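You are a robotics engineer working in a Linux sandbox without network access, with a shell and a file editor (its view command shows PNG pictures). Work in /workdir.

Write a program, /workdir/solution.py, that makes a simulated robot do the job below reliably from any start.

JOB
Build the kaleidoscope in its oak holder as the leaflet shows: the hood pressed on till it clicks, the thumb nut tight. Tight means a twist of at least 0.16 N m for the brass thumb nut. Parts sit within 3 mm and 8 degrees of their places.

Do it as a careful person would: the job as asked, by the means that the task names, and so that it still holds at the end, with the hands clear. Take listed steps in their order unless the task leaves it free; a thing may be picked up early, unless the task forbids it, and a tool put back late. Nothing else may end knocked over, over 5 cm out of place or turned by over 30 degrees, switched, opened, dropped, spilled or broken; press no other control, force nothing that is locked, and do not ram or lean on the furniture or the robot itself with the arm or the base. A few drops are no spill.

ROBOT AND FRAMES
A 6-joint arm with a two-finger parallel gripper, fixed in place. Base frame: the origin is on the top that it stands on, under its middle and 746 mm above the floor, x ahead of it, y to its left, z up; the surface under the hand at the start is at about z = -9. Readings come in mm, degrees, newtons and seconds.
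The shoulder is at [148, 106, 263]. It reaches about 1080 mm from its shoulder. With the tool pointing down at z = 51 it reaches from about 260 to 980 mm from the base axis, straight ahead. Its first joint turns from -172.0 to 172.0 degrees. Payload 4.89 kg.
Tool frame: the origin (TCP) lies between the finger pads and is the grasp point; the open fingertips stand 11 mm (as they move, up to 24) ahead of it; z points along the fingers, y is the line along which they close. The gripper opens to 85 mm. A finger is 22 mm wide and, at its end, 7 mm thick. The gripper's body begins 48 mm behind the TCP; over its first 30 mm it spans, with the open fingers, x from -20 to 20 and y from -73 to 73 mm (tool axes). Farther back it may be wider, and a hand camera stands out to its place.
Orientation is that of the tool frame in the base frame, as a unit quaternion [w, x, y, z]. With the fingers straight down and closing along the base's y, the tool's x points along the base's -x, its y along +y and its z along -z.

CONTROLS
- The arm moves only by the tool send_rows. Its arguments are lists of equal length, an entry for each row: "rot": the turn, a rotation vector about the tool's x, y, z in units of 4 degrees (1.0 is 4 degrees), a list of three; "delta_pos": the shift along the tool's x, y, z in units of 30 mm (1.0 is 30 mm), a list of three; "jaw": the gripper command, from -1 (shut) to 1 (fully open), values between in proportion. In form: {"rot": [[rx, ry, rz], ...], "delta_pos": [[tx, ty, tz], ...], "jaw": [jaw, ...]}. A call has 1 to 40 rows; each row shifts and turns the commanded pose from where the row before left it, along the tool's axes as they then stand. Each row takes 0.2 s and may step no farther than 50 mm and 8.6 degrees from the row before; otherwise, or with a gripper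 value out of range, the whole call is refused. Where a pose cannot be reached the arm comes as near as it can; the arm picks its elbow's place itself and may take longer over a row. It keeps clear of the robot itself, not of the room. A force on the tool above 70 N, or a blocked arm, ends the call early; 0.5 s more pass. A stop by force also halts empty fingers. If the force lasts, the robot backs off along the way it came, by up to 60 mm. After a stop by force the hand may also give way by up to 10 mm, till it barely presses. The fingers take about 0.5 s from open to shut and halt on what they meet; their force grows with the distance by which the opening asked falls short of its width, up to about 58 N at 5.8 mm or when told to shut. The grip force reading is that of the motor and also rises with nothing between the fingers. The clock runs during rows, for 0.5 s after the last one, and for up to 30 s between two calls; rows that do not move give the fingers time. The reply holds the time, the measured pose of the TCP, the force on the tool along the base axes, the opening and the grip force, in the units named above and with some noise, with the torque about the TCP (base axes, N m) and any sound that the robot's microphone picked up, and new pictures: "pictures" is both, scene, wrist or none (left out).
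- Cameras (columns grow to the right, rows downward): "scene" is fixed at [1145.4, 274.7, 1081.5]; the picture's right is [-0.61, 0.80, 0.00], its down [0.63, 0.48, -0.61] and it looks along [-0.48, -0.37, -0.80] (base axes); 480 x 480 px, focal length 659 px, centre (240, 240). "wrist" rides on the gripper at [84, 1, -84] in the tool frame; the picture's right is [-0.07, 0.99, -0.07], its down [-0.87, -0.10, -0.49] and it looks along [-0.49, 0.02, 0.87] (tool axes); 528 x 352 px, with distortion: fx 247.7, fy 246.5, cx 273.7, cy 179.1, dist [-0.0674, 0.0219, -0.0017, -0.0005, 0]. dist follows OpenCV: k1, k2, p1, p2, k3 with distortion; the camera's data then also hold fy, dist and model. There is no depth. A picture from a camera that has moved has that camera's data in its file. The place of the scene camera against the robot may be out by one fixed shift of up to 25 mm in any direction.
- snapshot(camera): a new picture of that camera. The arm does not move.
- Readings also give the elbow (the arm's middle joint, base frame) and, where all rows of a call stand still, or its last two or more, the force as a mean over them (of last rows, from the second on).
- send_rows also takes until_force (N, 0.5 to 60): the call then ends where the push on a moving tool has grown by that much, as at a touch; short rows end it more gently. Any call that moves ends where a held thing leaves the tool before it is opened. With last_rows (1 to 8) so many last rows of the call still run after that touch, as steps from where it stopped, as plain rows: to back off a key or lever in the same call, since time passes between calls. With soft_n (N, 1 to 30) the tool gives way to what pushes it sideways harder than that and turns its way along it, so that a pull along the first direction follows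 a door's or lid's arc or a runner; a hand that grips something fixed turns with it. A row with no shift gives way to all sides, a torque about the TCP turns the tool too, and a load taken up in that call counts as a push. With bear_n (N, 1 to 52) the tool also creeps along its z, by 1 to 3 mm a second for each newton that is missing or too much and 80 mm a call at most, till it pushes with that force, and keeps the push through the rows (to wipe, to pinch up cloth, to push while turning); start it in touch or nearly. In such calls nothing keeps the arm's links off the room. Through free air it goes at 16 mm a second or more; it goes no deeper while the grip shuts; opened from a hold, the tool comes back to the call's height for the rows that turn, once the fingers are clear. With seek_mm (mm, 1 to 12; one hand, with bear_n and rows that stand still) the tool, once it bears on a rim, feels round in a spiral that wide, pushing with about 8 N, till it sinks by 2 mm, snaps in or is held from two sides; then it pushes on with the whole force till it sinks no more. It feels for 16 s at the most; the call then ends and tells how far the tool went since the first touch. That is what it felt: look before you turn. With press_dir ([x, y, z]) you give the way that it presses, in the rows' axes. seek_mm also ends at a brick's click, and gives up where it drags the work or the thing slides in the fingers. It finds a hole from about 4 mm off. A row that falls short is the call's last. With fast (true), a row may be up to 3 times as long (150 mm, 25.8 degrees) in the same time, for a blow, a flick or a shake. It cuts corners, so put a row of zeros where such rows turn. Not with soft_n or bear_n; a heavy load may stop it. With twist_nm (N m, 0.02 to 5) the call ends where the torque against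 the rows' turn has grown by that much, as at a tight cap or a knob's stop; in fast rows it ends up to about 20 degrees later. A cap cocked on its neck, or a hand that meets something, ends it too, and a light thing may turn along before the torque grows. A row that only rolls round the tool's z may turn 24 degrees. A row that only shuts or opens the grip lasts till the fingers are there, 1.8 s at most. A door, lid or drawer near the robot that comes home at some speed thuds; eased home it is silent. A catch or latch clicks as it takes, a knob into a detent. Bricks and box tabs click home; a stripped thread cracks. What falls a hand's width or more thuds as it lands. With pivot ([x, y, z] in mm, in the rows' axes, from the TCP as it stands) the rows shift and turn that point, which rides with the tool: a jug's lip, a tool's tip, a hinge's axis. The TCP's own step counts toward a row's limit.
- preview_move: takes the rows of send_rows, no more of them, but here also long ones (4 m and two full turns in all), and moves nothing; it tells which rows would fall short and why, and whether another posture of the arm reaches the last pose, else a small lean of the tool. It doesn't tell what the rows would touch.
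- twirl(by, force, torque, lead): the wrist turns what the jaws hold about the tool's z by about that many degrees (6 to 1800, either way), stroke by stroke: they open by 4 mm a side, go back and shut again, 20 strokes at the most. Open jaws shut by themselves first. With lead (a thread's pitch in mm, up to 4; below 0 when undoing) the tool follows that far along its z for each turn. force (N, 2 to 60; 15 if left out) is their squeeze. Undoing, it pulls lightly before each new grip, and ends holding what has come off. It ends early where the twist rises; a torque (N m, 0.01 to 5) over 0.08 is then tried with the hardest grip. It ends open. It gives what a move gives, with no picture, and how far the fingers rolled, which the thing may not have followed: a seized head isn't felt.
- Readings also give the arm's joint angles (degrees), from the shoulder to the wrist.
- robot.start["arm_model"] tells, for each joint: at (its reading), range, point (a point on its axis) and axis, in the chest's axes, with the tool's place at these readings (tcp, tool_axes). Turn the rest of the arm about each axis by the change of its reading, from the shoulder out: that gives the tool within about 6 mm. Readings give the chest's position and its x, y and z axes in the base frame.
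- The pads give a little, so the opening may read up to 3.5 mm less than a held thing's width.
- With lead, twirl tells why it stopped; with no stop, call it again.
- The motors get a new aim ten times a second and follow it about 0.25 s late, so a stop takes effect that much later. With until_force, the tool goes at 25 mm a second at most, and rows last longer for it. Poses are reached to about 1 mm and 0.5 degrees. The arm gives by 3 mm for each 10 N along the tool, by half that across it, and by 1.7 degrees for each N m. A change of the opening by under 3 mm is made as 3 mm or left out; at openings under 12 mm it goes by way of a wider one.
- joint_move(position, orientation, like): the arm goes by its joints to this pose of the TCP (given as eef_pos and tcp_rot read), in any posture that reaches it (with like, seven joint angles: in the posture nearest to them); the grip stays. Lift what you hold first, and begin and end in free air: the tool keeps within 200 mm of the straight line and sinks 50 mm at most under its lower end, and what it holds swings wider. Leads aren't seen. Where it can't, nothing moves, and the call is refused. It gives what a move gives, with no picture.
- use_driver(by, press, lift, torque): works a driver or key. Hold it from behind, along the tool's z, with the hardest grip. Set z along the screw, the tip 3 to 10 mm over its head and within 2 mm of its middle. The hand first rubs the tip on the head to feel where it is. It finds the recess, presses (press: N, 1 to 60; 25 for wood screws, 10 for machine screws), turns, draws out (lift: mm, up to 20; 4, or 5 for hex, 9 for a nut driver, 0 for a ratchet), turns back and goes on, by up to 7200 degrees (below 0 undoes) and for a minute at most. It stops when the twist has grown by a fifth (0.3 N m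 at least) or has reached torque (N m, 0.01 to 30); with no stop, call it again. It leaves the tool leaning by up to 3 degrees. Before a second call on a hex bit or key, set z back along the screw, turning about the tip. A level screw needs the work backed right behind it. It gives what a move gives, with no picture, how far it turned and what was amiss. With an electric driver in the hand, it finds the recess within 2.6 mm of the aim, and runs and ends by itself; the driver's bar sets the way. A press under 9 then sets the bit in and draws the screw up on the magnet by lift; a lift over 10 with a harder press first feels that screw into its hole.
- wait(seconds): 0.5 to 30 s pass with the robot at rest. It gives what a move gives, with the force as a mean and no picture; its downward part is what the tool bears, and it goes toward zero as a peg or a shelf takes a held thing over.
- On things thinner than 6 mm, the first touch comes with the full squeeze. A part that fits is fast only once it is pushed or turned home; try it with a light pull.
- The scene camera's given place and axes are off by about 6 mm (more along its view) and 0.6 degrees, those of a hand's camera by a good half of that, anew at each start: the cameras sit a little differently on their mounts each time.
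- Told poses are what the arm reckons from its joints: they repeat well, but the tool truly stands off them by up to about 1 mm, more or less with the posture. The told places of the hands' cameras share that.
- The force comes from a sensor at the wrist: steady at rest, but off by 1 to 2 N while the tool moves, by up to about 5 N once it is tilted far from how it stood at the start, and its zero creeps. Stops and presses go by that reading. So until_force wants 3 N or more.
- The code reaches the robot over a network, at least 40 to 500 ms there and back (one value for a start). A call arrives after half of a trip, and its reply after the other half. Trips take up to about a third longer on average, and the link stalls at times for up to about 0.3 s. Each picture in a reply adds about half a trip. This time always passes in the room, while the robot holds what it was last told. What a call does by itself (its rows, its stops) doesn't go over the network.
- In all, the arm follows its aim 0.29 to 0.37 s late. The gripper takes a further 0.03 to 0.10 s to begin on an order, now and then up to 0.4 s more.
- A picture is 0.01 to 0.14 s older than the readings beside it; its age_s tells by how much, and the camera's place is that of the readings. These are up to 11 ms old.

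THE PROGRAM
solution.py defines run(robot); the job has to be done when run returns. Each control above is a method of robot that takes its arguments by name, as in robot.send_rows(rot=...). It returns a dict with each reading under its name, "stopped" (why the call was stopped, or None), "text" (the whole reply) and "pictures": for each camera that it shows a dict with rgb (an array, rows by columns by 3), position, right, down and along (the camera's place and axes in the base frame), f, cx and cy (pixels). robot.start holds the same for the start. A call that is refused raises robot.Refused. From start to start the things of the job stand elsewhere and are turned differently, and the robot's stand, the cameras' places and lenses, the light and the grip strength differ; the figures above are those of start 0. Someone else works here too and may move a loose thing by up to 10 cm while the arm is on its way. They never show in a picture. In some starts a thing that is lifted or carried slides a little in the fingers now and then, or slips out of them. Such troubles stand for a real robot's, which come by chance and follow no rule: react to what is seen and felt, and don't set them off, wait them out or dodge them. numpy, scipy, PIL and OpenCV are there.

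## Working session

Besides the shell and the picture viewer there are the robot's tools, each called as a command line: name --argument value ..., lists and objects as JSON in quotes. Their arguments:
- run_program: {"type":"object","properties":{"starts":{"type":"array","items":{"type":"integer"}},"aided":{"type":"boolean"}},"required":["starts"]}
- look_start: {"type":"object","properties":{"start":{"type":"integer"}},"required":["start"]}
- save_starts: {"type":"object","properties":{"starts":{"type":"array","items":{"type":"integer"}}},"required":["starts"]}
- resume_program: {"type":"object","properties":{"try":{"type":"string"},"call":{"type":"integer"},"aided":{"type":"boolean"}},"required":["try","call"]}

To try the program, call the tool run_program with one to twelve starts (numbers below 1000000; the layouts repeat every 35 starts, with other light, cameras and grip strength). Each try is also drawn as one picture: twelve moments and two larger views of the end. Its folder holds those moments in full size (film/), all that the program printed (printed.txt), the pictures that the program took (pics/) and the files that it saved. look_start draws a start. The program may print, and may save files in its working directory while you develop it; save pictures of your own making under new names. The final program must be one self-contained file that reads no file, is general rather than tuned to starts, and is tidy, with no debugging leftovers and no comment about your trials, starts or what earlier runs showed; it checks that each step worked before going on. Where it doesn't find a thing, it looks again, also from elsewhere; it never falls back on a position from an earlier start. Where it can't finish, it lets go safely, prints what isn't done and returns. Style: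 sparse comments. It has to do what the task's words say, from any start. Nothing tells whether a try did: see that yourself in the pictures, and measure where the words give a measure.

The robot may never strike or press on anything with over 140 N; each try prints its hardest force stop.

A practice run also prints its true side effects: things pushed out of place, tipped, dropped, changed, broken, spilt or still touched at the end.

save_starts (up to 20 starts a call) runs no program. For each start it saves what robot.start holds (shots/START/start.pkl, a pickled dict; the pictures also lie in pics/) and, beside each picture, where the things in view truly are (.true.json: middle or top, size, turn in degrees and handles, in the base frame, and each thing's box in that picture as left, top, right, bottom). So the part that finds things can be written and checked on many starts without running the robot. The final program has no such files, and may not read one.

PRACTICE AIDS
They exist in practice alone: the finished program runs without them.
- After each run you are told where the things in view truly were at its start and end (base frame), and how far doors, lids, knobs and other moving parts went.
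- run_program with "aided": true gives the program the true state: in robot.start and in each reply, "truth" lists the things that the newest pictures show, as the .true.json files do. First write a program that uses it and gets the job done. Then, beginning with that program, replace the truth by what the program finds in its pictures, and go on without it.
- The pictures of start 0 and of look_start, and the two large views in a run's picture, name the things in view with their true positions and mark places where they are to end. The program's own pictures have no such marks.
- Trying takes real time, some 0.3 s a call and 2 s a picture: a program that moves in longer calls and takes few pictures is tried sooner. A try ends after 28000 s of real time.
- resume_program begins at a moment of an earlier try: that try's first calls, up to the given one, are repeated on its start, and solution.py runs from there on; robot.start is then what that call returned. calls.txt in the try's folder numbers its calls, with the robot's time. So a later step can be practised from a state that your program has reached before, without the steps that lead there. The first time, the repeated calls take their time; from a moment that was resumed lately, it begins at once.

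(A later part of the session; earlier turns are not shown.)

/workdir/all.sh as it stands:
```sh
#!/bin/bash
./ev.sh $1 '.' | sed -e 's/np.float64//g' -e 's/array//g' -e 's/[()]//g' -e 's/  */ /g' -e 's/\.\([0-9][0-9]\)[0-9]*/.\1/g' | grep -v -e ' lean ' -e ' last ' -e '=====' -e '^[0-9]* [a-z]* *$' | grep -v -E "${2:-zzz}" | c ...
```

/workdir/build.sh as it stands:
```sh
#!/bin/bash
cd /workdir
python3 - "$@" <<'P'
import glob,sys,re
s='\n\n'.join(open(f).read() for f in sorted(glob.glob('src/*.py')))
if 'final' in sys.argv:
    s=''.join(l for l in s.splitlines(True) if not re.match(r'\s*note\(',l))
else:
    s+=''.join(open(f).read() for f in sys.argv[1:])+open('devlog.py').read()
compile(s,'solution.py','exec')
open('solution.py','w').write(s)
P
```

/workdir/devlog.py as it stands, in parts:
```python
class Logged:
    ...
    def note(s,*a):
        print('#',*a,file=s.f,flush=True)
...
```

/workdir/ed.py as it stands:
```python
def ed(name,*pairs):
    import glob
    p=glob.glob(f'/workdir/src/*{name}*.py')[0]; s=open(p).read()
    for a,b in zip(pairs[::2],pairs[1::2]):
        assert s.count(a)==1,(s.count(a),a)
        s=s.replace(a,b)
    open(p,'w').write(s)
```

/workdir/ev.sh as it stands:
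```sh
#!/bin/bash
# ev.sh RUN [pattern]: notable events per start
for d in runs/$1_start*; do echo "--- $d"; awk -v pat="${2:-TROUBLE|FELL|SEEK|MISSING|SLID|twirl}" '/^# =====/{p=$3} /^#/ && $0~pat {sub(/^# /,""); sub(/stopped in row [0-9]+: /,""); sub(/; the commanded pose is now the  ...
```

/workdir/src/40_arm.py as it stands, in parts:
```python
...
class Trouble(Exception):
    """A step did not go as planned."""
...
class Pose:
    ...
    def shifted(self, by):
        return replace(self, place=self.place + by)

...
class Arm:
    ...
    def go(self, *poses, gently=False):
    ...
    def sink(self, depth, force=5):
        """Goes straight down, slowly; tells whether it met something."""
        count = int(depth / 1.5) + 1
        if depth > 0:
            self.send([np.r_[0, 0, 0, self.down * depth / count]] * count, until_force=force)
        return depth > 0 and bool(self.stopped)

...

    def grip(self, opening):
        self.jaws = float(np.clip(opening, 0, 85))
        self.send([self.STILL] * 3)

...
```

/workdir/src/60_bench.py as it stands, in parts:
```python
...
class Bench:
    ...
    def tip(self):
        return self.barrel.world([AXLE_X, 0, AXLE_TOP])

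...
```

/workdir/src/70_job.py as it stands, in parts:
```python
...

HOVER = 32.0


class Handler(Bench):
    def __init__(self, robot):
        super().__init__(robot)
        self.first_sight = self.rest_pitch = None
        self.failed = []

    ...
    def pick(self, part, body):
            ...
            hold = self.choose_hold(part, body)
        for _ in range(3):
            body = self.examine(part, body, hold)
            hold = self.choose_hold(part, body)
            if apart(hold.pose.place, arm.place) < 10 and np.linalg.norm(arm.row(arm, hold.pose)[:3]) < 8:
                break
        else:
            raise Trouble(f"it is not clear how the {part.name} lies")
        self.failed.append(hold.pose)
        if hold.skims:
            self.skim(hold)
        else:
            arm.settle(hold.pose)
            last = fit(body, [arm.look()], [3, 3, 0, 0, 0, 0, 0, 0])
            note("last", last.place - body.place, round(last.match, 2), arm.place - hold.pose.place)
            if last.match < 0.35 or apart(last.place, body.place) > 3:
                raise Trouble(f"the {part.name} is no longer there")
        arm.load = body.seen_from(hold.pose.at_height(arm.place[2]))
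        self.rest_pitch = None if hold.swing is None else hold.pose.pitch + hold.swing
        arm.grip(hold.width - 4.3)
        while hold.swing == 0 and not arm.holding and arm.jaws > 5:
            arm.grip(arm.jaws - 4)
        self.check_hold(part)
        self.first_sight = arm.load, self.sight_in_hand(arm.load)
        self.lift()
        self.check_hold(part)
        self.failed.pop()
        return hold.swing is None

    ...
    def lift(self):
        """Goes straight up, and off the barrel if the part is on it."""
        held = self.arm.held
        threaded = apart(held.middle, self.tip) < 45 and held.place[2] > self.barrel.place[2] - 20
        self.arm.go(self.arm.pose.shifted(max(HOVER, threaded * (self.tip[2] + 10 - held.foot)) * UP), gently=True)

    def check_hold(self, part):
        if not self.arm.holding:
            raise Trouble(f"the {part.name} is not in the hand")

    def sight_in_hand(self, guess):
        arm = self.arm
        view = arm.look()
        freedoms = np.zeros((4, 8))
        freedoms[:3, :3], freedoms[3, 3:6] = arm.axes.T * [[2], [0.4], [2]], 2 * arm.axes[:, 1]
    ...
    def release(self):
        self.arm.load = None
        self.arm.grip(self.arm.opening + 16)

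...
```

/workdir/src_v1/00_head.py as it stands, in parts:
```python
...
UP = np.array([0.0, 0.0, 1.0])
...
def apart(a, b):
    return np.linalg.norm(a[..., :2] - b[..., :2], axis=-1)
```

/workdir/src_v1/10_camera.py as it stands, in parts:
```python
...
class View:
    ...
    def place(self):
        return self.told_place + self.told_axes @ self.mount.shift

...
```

View /workdir/tmp/a.png

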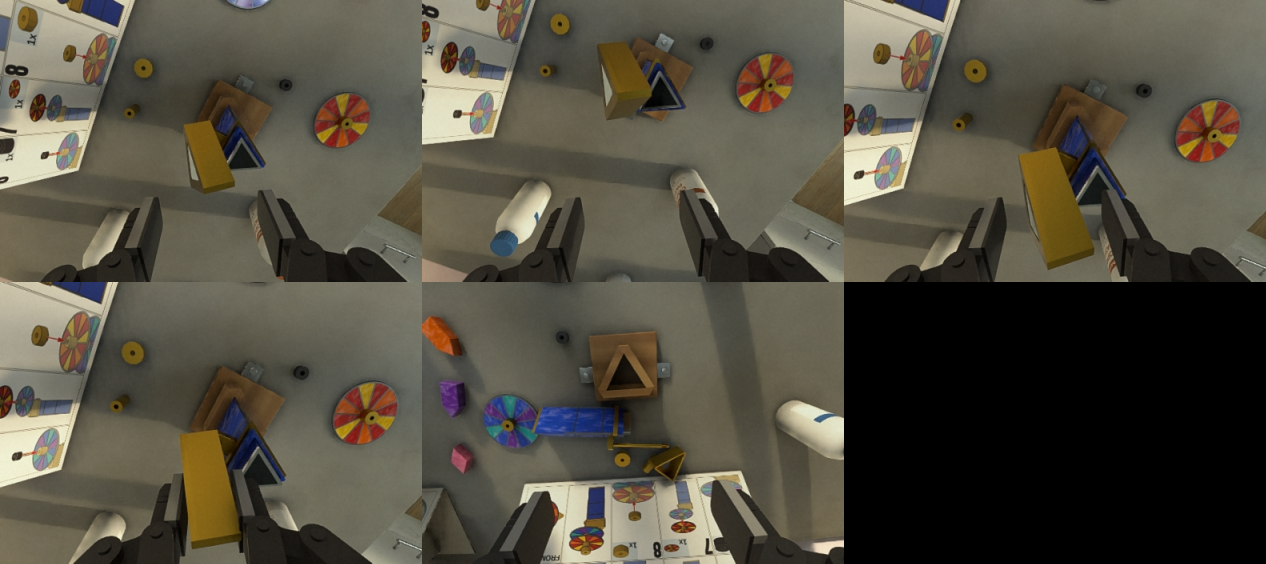

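```bash
cd /workdir && python3 - <<'E'
from ed import ed
ed('arm','''    def grip(self, opening):''','''    def weigh(self):
        reply = self.robot.wait(seconds=0.5)
        return -reply.get("mean force", reply["ft_force"])[2]

    def grip(self, opening):''')
ed('job','''        """Goes straight up, and off the barrel if the part is on it."""
        held = self.arm.held
        threaded = apart(held.middle, self.tip) < 45 and held.place[2] > self.barrel.place[2] - 20
        self.arm.go(self.arm.pose.shifted(max(HOVER, threaded * (self.tip[2] + 10 - held.foot)) * UP), gently=True)
''','''        """Goes straight up, and off the barrel if the part is on it."""
        arm, start, rise = self.arm, self.arm.pose, HOVER
        if apart(arm.held.middle, self.tip) < 45 and arm.held.place[2] > self.barrel.place[2] - 20:
            rise = max(HOVER, self.tip[2] + 10 - arm.held.foot)
            arm.go(start.shifted(8 * UP), gently=True)
            note("weight", arm.weigh() - self.tare)
            if arm.weigh() - self.tare > HEAVIEST_PART:
                arm.sink(8)
                self.release()
                raise Trouble("the barrel comes along")
        arm.go(start.shifted(rise * UP), gently=True)
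        note("weight lifted", arm.weigh() - self.tare)
''','HOVER = 32.0\n','HOVER = 32.0\nHEAVIEST_PART = 1.9\n','self.first_sight = self.rest_pitch = None','self.first_sight = self.rest_pitch = self.tare = None',
'''        arm.grip(hold.width - 4.3)
''','''        self.tare = tare
        arm.grip(hold.width - 4.3)
''','''        self.failed.append(hold.pose)
        if hold.skims''','''        self.failed.append(hold.pose)
        self.tare = arm.weigh()
        if hold.skims''','        self.tare = tare\n','')
E
python3 -c "
import pickle
L=pickle.load(open('runs/025_start82/log.pkl','rb')); print({k:v for k,v in L[0][2].items() if 'force' in k})"; python3 mkstate.py 022_start82 139
```

```text
{'ft_force': [0.0, -0.3, -0.3], 'mean force': [-0.06, -0.03, -0.17], 'grasp_force': 0.1}
```

resume_program --try "022_start82" --call 139

```text
start 82: the program ran to its end; ended at 778 s after 226 calls; force stops 0; side effects: none; picture: runs/027_start82/film.png
truly, at the start (base frame, mm): mirror prism middle [575.0, -346.0, 65.0], turned 3.0 degrees; long brass sleeve middle [578.0, -398.0, 11.0], turned 116.0 degrees; blue glass wheel middle [338.0, -321.0, 3.0], turned -87.0 degrees; black spacer middle [449.0, -200.0, 0.0], turned -49.0 degrees; red glass wheel middle [460.0, -83.0, 3.0], turned -8.0 degrees; brass end hood middle [835.0, -208.0, 6.0], turned 171.0 degrees; brass thumb nut middle [513.0, -403.0, 2.0], turned -52.0 degrees; copper patina bottle middle [667.0, -116.0, 63.0], turned 17.0 degrees; kaleidoscope barrel middle [533.0, -262.0, 108.0], turned 178.0 degrees; orange glass petal middle [279.0, -182.0, 4.0], turned -151.0 degrees
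truly, at the end (base frame, mm): long brass sleeve middle [578.0, -398.0, 11.0], turned 116.0 degrees; blue glass wheel middle [338.0, -321.0, 3.0], turned -87.0 degrees; black spacer middle [449.0, -200.0, 0.0], turned -49.0 degrees; red glass wheel middle [460.0, -83.0, 3.0], turned -8.0 degrees; brass end hood middle [527.0, -264.0, 142.0], turned -62.0 degrees; brass thumb nut middle [501.0, -412.0, 2.0], turned -16.0 degrees; kaleidoscope barrel middle [533.0, -263.0, 108.0], turned 178.0 degrees; kaleidoscope leaflet middle [522.0, -539.0, 119.0], turned 178.0 degrees; copper patina bottle middle [667.0, -116.0, 63.0], turned 17.0 degrees; purple glass petal middle [260.0, -271.0, 4.0], turned 164.0 degrees; pink glass lozenge middle [234.0, -375.0, 5.0], turned 178.0 degrees; grinder coolant bottle middle [801.0, -358.0, 63.0], turned 119.0 degrees; orange glass petal middle [279.0, -182.0, 4.0], turned -151.0 degrees; pink glass lozenge middle [171.0, -255.0, 5.0], turned 177.0 degrees
With the hood: the barrel comes along.
added hood
```

```bash
cd /workdir && ./all.sh 027 'in hand|in place|close' | head -40
```

```text
--- runs/027_start82
14 hood spot hood [ 534.72, -297.67, 183.5 ], 0.58, [ 0.47, -0.84, 0.27]
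14 hood pose -0.58 [ 534., -296., 201.], 28, 0, 0.0, 1.5
20 hood pose -0.33 [ 534., -296., 201.], 28, 0, 0.0, 1.5
32 hood weight 4.46
35 hood TROUBLE the barrel comes along [ 533.8 -296.5 200.8]
62 hood spot hood [ 536.18, -373.79, 7.74], 0.6, [0., 0., 1.]
74 hood spot hood [ 536.32, -372.97, 7.11], 0.66, [ 0., 0., -1.]
74 hood pose 0.68 [ 541., -366., 21.], -187, 36, -90.0, 0.0
81 hood pose 0.6 [ 542., -367., 21.], -187, 36, -90.0, 0.0
91 hood weight lifted 0.34
93 hood weight lifted 0.32
94 hood SLID [ 0.83 0.37 -1.03]
94 hood pose 1.22 [ 380., -236., 28.], -60, -54, None, -0.23
102 hood set down 4.02
118 hood spot hood [ 383.56, -216.66, 11.92], 0.9, [ 0.51, -0.86, 0. ]
118 hood pose -0.32 [ 384., -217., 30.], 31, 0, 0.0, 1.23
125 hood pose 0.8 [ 384., -217., 18.], -59, 0, -53.99, 0.19
132 hood pose 1.05 [ 384., -217., 18.], -59, 0, -53.99, 0.19
143 hood weight lifted 0.79
145 hood weight lifted 0.51
146 hood pose 1.49 [ 380., -219., 14.], -60, -54, None, -0.5
154 hood set down 1.48
170 hood spot hood [ 380.79, -218.17, 6. ], 0.89, [0., 0., 1.]
170 hood pose 0.98 [ 384., -212., 24.], -29, 0, None, 0.0
177 hood pose 1.23 [ 384., -212., 24.], -29, 0, None, 0.0
187 hood weight lifted 0.82
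195 hood sunk hood 1.5 [ 0.38 -0.25]
215 hood pressed snap 40 -0.95
```

```bash
cd /workdir && ls && wc -l src/* && cat build.sh
```

```text
all.sh
base_explore.py
build.sh
collect1.py
dev.py
devlog.py
ed.py
ev.sh
exp1.py
exp2.py
exp3.py
exp4.py
exp5.py
exp6.py
exp7.py
exp_state.py
mkstate.py
mont.py
one.sh
pics
replay.py
runs
seg.sh
shots
solution.py
src
src_v1
st.py
start0
t1.py
t10.py
t11.py
t12.py
t2.py
t3.py
t4.py
t5.py
t6.py
t7.py
t8.py
t9.py
tmp
tr.py
   46 src/00_head.py
  160 src/10_camera.py
  203 src/20_shape.py
   80 src/25_kit.py
   42 src/30_hand.py
  175 src/40_arm.py
   91 src/45_room.py
  137 src/50_search.py
  230 src/60_bench.py
  102 src/65_holds.py
  236 src/70_job.py
  198 src/80_build.py
 1700 total
#!/bin/bash
cd /workdir
python3 - "$@" <<'P'
import glob,sys,re
s='\n\n'.join(open(f).read() for f in sorted(glob.glob('src/*.py')))
if 'final' in sys.argv:
    s=''.join(l for l in s.splitlines(True) if not re.match(r'\s*note\(',l))
else:
    s+=''.join(open(f).read() for f in sys.argv[1:])+open('devlog.py').read()
compile(s,'solution.py','exec')
open('solution.py','w').write(s)
P
```

```bash
cd /workdir && cat src/70_job* src/80_build*
```

```text
# ---------------------------------------------------------------- picking up and setting down

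HOVER = 32.0
HEAVIEST_PART = 1.9


class Handler(Bench):
    def __init__(self, robot):
        super().__init__(robot)
        self.first_sight = self.rest_pitch = self.tare = None
        self.failed = []

    def easiest(self, options):
        middle = self.linkage.swing(self.tip)
        return middle + min(wrap(np.array(options) - middle), key=abs)

    @property
    def axle_heading(self):
        return self.easiest(self.barrel.yaw + np.array([0, 180]))

    def barrel_heading(self, face):
        return self.easiest(self.barrel.yaw - 90 * face + np.array([120, -120]))

    def best_hold(self, holds, spare):
        """The hold with the most room round it and on the way to it, less its cost."""
        rated = []
        for hold in holds:
            pose, hand = self.linkage.unwound(hold.pose), hand_balls(min(hold.width + spare, 85))
            room = self.room.clearance([pose.shifted(z * UP) for z in (0, 10, 20, HOVER)], hand)
            tried = sum(abs(wrap(pose.heading - f.heading)) < 40 and apart(pose.place, f.place) < 20 for f in self.failed)
            at_hand = abs(pose.heading - self.arm.pose.heading) + abs(pose.pitch - self.arm.pose.pitch) < 6
            cost = (hold.cost + 0.5 * tried + 0.001 * abs(pose.heading - self.linkage.swing(pose.place))
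                    - 0.25 * (at_hand and np.linalg.norm(pose.place - self.arm.place) < 90))
            if room > 0:
                rated.append((room, cost, hand, replace(hold, pose=pose)))
        score, choice = -np.inf, None
        for room, cost, hand, hold in sorted(rated, key=lambda r: r[1] - r[0])[:25]:
            if room - cost > score + 0.1:
                room = min(room, self.room.way_up(hold.pose.shifted(HOVER * UP), hand, self.cruise + 30)[0])
                if room > 0 and room - cost > score:
                    score, choice = room - cost, hold
        note("pose", round(score, 2), choice and (choice.pose.place.round(), round(choice.pose.heading), round(choice.pose.pitch), choice.swing, round(choice.cost, 2)))
        if choice is None:
            raise Trouble("there is no room for the hand")
        return choice

    def choose_hold(self, part, body):
        if body.axes[2, 2] > 0.7 or part.is_wheel:
            holds = standing_holds(part, body)
        elif part.angular and body.foot > self.room.table + 4:
            holds = carrying_holds(part, body)
        else:
            holds = [*righting_holds(part, body), *carrying_holds(part, body)]
        hold = self.best_hold(holds, 20)
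        if part.angular and hold.swing is None:
            # Off centre, so that the knuckles will pass the axle.
            away = level(self.barrel_heading(face_side(body.seen_from(hold.pose)))) @ self.barrel.axes[:, 0]
            hold.pose = hold.pose.shifted(2.5 * np.sign(away) * hold.pose.axes[:, 0])
        return hold

    def examine(self, part, body, hold):
        """Hovers over the hold, and tells how the part truly lies."""
        arm = self.arm
        arm.grip(hold.width + 20)
        hover = hold.pose.at_height(max(hold.pose.place[2], body.corners[:, 2].max() + 6) + HOVER)
        self.travel(hover)
        views = [arm.look()]
        for ahead in (60, 40, -50):
            beside = hover.shifted(ahead * level(hover.heading) + 10 * UP)
            if self.room.clearance(along([hover, beside], 15), self.hand()) > 0.9:
                arm.go(beside, gently=True)
                views.append(arm.look())
                arm.go(hover, gently=True)
                break
        rival = best(b for b in self.candidates(part, views, body.middle, 40, part.tilts)
                     if -0.9 - (not part.reversible) < b.axes[:, 2] @ body.axes[:, 2] < 0.9)
        rivals = [self.refine(b, views, self.overview) for b in (rival, 180 in part.tilts and body.flipped) if b]
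        seen = best([self.refine(body, views, self.overview), *rivals])
        note("close", len(views), seen.middle - body.middle, seen.axes[:, 2], round(max([0] + [b.match for b in rivals]), 2), round(seen.match, 2))
        if seen.match < 0.45:
            self.decoys.append((part, body))
            raise Trouble(f"the {part.name} is not there")
        return seen

    def pick(self, part, body):
        """Lifts the part; tells whether it is held so that it can be fitted."""
        arm = self.arm
        self.forget(part)
        try:
            hold = self.choose_hold(part, body)
        except Trouble:
            self.remember(part, body)
            self.map_afresh(body.middle)
            self.forget(part)
            hold = self.choose_hold(part, body)
        for _ in range(3):
            body = self.examine(part, body, hold)
            hold = self.choose_hold(part, body)
            if apart(hold.pose.place, arm.place) < 10 and np.linalg.norm(arm.row(arm, hold.pose)[:3]) < 8:
                break
        else:
            raise Trouble(f"it is not clear how the {part.name} lies")
        self.failed.append(hold.pose)
        self.tare = arm.weigh()
        if hold.skims:
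            self.skim(hold)
        else:
            arm.settle(hold.pose)
            last = fit(body, [arm.look()], [3, 3, 0, 0, 0, 0, 0, 0])
            note("last", last.place - body.place, round(last.match, 2), arm.place - hold.pose.place)
            if last.match < 0.35 or apart(last.place, body.place) > 3:
                raise Trouble(f"the {part.name} is no longer there")
        arm.load = body.seen_from(hold.pose.at_height(arm.place[2]))
        self.rest_pitch = None if hold.swing is None else hold.pose.pitch + hold.swing
        arm.grip(hold.width - 4.3)
        while hold.swing == 0 and not arm.holding and arm.jaws > 5:
            arm.grip(arm.jaws - 4)
        self.check_hold(part)
        self.first_sight = arm.load, self.sight_in_hand(arm.load)
        self.lift()
        self.check_hold(part)
        self.failed.pop()
        return hold.swing is None

    def skim(self, hold):
        """Sets the fingertips on the table, close beside a part that is widest at its bottom."""
        self.arm.settle(hold.pose.shifted(8 * UP))
        self.arm.grip(hold.width + 5)
        self.arm.sink(16, force=3)

    def lift(self):
        """Goes straight up, and off the barrel if the part is on it."""
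        arm, start, rise = self.arm, self.arm.pose, HOVER
        if apart(arm.held.middle, self.tip) < 45 and arm.held.place[2] > self.barrel.place[2] - 20:
            rise = max(HOVER, self.tip[2] + 10 - arm.held.foot)
            arm.go(start.shifted(8 * UP), gently=True)
            note("weight", arm.weigh() - self.tare)
            if arm.weigh() - self.tare > HEAVIEST_PART:
                arm.sink(8)
                self.release()
                raise Trouble("the barrel comes along")
        arm.go(start.shifted(rise * UP), gently=True)
        note("weight lifted", arm.weigh() - self.tare)

    def check_hold(self, part):
        if not self.arm.holding:
            raise Trouble(f"the {part.name} is not in the hand")

    def sight_in_hand(self, guess):
        arm = self.arm
        view = arm.look()
        freedoms = np.zeros((4, 8))
        freedoms[:3, :3], freedoms[3, 3:6] = arm.axes.T * [[2], [0.4], [2]], 2 * arm.axes[:, 1]
        seen = fit(guess.carried_by(arm), [view], freedoms).seen_from(arm)
        if seen.match < 0.75 or np.linalg.norm(seen.place - guess.place) > 1.5:
            for x, z, tilt in itertools.product((-8, -4, 0, 4, 8), (0, 4, 8), (-9, 0, 9)):
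                moved = guess.changed(np.array([x, 0, z, 0, tilt, 0, 0, 0]))
                other = fit(moved.carried_by(arm), [view], freedoms).seen_from(arm)
                seen = best([seen, other.doubted(0.03 + 0.005 * abs(tilt))])
            seen = fit(seen.carried_by(arm), [view], freedoms, (3, 2)).seen_from(arm)
        note("in hand", seen.place - guess.place, Rotation.from_matrix(seen.axes @ guess.axes.T).as_rotvec(degrees=True)[1].round(2), round(seen.match, 2))
        return seen

    def follow_slide(self, part):
        """Corrects the held part's pose by what has changed since it was gripped."""
        self.check_hold(part)
        gripped, first = self.first_sight
        now = self.sight_in_hand(first)
        slid = gripped.seen_from(first).carried_by(now)
        foot = [0, 0, -part.height]
        if min(first.match, now.match) > 0.55 and np.linalg.norm(slid.world(foot) - self.arm.load.world(foot)) > 1.0:
            note("SLID", slid.place - self.arm.load.place)
            self.arm.load = slid

    def release(self):
        self.arm.load = None
        self.arm.grip(self.arm.opening + 16)

    def free_spots(self):
        """Open places between things that are known to be on the table, the best first."""
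        known = 0.88 * self.on_table + 0.12 * self.on_table.mean(0)
        spots = np.vstack([np.linspace(a, b, 12) for a, b in itertools.combinations(known, 2)])
        spots = thinned(spots, 20.0) + self.room.table * UP
        room = np.minimum(self.room.tree.query(spots + 15 * UP)[0], 110)
        awkward = np.maximum(np.abs(apart(spots, self.linkage.shoulder) - 600) - 200, 0)
        cramped = [max(150 - apart(spot, self.tip), 0) + 80 * (1 - self.room.clearance(
            [Pose(spot + 25 * UP, self.linkage.swing(spot))], hand_balls(40))) for spot in spots]
        costs = (awkward + cramped - room + 4 * np.maximum(60 - room, 0) + 0.03 * apart(spots, self.arm.place)) / 100
        for _ in range(6):
            k = np.argmin(costs)
            yield spots[k], costs[k]
            costs[apart(spots, spots[k]) < 50] += 9

    def set_down(self, part):
        arm = self.arm
        self.follow_slide(part)
        pitch = upright_pitch(arm.load) if self.rest_pitch is None else self.rest_pitch
        holds = []
        for (spot, cost), heading in itertools.product(self.free_spots(), range(0, 360, 20)):
            body = arm.load.carried_by(Pose(spot, heading, pitch))
            holds.append(Hold(Pose(2 * spot - [*body.middle[:2], body.foot], heading, pitch), arm.opening, cost))
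        pose = self.best_hold(holds, 16).pose
        self.failed.append(pose)
        self.travel(pose.shifted(HOVER * UP))
        self.follow_slide(part)
        if self.rest_pitch is None or not part.steady:
            pose = replace(pose, pitch=pitch + wrap(upright_pitch(arm.load) - pitch, 180))
        arm.settle(pose.shifted((self.room.table + 4 - arm.load.carried_by(pose).foot) * UP))
        touched = arm.sink(16, force=3)
        note("set down", arm.held.foot - self.room.table)
        if not touched or arm.held.foot > self.room.table + 4.5:
            raise Trouble("this is not the bare table")
        self.last_seen[part] = arm.held.middle
        self.release()
        self.failed.pop()
        arm.go(arm.pose.shifted(HOVER * unit(0.3 * UP - arm.axes[:, 2])), gently=True)

    def let_go(self, part):
        """Gets the hand empty and up in the clear."""
        arm = self.arm
        for patience in range(5, -2, -1):
            try:
                if arm.load is not None and arm.holding and patience > 0:
                    if arm.place[2] < self.cruise:
                        self.lift()
                    self.set_down(part)
                elif arm.load is not None:
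                    self.last_seen[part] = arm.place
                    arm.down = -UP @ arm.axes
                    arm.sink(arm.holding * (arm.held.foot - self.room.table + 5), force=3)
                    self.release()
                arm.go(*self.room.way_up(arm.pose, self.hand(), self.cruise)[1], gently=True)
                return
            except Trouble as trouble:
                print(f"While letting go of the {part.name}: {trouble}.")
                note("TROUBLE in let_go", trouble, arm.place)
# ---------------------------------------------------------------- building

TIGHT = 0.22
SEATED = 2.6


class Builder(Handler):
    def tipped(self, body, by):
        """The body as it stands when the barrel leans so that the axle's tip shifts by this much."""
        foot = self.barrel.world([0, 0, -RIM_HEIGHT])
        lean = turn(np.degrees(np.cross(UP, by)) / (self.tip[2] - foot[2]))
        return replace(body, place=foot + lean @ (body.place - foot), axes=lean @ body.axes)

    def sight(self, body, views, slack=2.0):
        """Fits something on the barrel, which has play in its holder and leans under the wheels' weight."""
        return best(fit(self.tipped(body, out * self.barrel.axes[:, 0]), views, [3, 3, slack, 0, 0, 0, 0, 0],
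                        others=[self.barrel] * (body.blocks is not AXLE_END)).doubted(0.004 * abs(out)) for out in (0, -6.5, -3, 3, 6.5))

    def lean_to(self, on_axle):
        z = self.barrel.local(on_axle)[2]
        miss = on_axle - self.barrel.world([AXLE_X, 0, z])
        self.barrel = self.tipped(self.barrel, miss * (AXLE_TOP + RIM_HEIGHT) / (z + RIM_HEIGHT))

    @property
    def axle_end(self):
        return replace(self.barrel, blocks=AXLE_END, place=self.tip)

    def follow_lean(self, views):
        seen = (self.sight(self.seated(self.built[-1]), views) if SLEEVE in self.built
                else self.sight(self.axle_end, views, 0.1))
        note("", (before := self.tip) is None or "")
        if seen.match > 0.3:
            self.lean_to(seen.place)
        end = fit(self.axle_end, views, [1, 1, 0, 0, 0, 0, 0, 0], (2.5, 2))
        note("lean", (self.tip - before)[:2], round(seen.match * 100), (end.place - self.tip)[:2], round(end.match, 2))
        if end.match > 0.45:
            self.lean_to((self.tip + end.place) / 2)

    def look_down(self, heading, height):
        """Pictures from right over the axle, past whatever is in the hand."""
        views = []
        for side in (35, -35):
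            pose = Pose(self.tip, heading).at_height(height)
            self.travel(pose.shifted(pose.axes @ [-58, side, 0]))
            views.append(self.arm.look())
        return views

    def putting(self, top, heading):
        """The pose that holds the part upright with its top at this place."""
        pose = Pose(top, heading, upright_pitch(self.arm.load))
        return self.linkage.unwound(pose.shifted(-pose.axes @ self.arm.load.place))

    def feed(self, part):
        """Lowers the part onto its seat, feeling for the way in if it meets an edge."""
        arm, tall = self.arm, self.barrel.scale[2]
        heading = self.barrel_heading(face_side(arm.load)) if part.angular else self.axle_heading
        arm.heard = ""
        for n in range(15):
            if n % 3 == 0:
                if not part.angular:
                    self.follow_lean(self.look_down(heading, self.cruise + 22))
                mouth = self.barrel.world([0, 0, PRISM.seat * (part is HOOD)]) if part.angular else self.tip
                seat, entry = self.seated(part).place, mouth + part.height * tall * UP
                self.travel(self.putting(entry + 11 * UP, heading))
                self.follow_slide(part)
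            aside = (0.9 if part.angular else 0.4) * np.sqrt(n) * level(137.5 * n)
            pose = self.putting(entry + 3 * UP + aside, heading)
            if abs(pose.pitch) > 8 or abs(arm.load.place[0]) > 7:
                raise Trouble(f"the {part.name} has slid too far")
            arm.settle(pose)
            for _ in range(3):
                arm.sink(arm.held.place[2] - seat[2] + 2)
                note("sunk", part.name, round((arm.held.place[2] - seat[2]) / tall, 1), (arm.held.place - seat)[:2])
                self.check_hold(part)
                if seat[2] + part.short * tall < arm.held.place[2] < entry[2] - 8:
                    arm.bear(6, seek_mm=2)
                    note("seek", round((arm.held.place[2] - seat[2]) / tall, 1), (arm.held.place - seat)[:2])
                if arm.held.place[2] < seat[2] + part.short * tall:
                    return
                if arm.held.place[2] > entry[2] - 8:
                    break
            note("PECK")
            arm.go(arm.pose.at_height(pose.place[2] + 5))
        raise Trouble(f"the {part.name} does not go on")

    def press_hood(self):
        """Presses with the fingertips on the brass on both sides of the window; tells whether it clicked."""
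        arm, hood = self.arm, self.seated(HOOD)
        face = min((1, -1), key=lambda f: abs(self.barrel_heading(f) - arm.pose.heading))
        pose = Pose(hood.place + (tip_depth(32) + 4) * UP, self.barrel_heading(face))
        x, y, _ = pose.axes.T
        pose = pose.shifted(-4.7 * hood.scale[0] * face * y - 2 * np.sign(x @ hood.axes[:, 0]) * x)
        arm.grip(32 * hood.scale[0])
        self.travel(pose.at_height(self.cruise))
        for again in range(3):
            arm.settle(pose)
            arm.sink(8)
            for force in (12, 26, 40, 52):
                arm.bear(force)
                if self.clicked:
                    break
            if again and not self.clicked:
                arm.sink(4, force=10)
            note("pressed", arm.heard, force, arm.place[2] - tip_depth(32) - hood.place[2])
            arm.rise(28)
            if self.clicked:
                break
        return self.clicked

    @property
    def clicked(self):
        return "snap" in self.arm.heard or "click" in self.arm.heard

    def tighten(self, nut):
        """Gives the nut some turns; tells whether it came tight."""
        arm = self.arm
        pose, width = centred(nut, Pose(nut.place, self.axle_heading))
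        pose = pose.shifted((tip_depth(width - 2) - NUT.bite * nut.scale[2]) * UP)
        if arm.load is None:
            arm.grip(width + 16)
            self.travel(pose.shifted(HOVER * UP))
            arm.settle(pose)
        elif np.linalg.norm(pose.place - arm.place) > 1.5 or abs(arm.pose.pitch) > 2:
            note("RECENTRE", pose.place - arm.place)
            self.release()
            arm.settle(pose)
        arm.load = None
        self.last_seen[NUT] = nut.place
        arm.twirl(by=900, force=20, torque=TIGHT, lead=1.0)
        note("twirl", arm.stopped, (arm.place - pose.place).round(1), self.robot.log[-1][2].get("fingers rolled"))
        tight = "torque" in arm.stopped
        arm.grip(width + 16)
        return tight

    def on_barrel(self, part):
        """The part as it is seen on or over its seat, if it is there."""
        self.arm.grip(85)
        seated, self.overview = self.seated(part), []
        highest = 20 if part.angular else self.tip[2] - seated.foot
        for heading in (self.axle_heading, self.easiest(self.axle_heading + np.array([80, -80]))):
            self.travel(Pose(self.tip, heading).at_height(self.cruise))
            self.overview += [self.arm.look(), *self.look_down(heading, self.cruise)]
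            fits = [self.sight(seated.shifted(rise * seated.axes[:, 2]), self.overview) for rise in np.arange(0, highest, 6)]
            body = best(b.doubted(b.place[2] < seated.place[2] - 1.5 * SEATED) for b in fits)
            note("in place", part.name, body.place - seated.place, round(body.match, 2))
            if body.match > 0.55:
                break
        if body.match < 0.45:
            return None
        if not part.angular:
            self.lean_to(body.place)
        return body

    def add(self, part):
        """Puts the part on and fastens it; after any mishap it goes on from what it sees."""
        body, proofs = None, {HOOD: 1, NUT: 2}.get(part, 0)
        self.failed = []
        for _ in range(20):
            note("=====", part.name)
            gap = np.inf if body is None else body.place[2] - self.seated(part).place[2]
            if proofs <= 0 and gap < SEATED:
                self.built.append(part)
                self.map_barrel()
                return
            try:
                if part is HOOD and gap < 2 * SEATED:
                    proofs -= self.press_hood()
                elif part is NUT and gap < NUT.short:
                    proofs -= self.tighten(body)
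                elif self.pick(part, body or self.find(part)):
                    self.feed(part)
                    if part is NUT:
                        self.tighten(self.arm.held)
                    else:
                        self.last_seen[part] = self.arm.place
                        self.release()
                        self.arm.go(self.arm.pose.at_height(self.cruise))
            except Missing:
                raise
            except Trouble as trouble:
                print(f"With the {part.name}: {trouble}.")
                note("TROUBLE", trouble, self.arm.place)
            self.let_go(part)
            body = self.on_barrel(part) if apart(self.arm.place, self.tip) < 90 else None
        raise Trouble(f"the {part.name} could not be fitted")


def run(robot):
    builder = Builder(robot)
    try:
        builder.survey()
        for part in ORDER:
            builder.add(part)
        print("The kaleidoscope is built.")
    except Trouble as trouble:
        print(f"Stopped: {trouble}. Not done:", ", ".join(p.name for p in ORDER if p not in builder.built))
    with suppress(Trouble):
        builder.arm.go(builder.arm.pose.at_height(LOOKOUT), gently=True)
```

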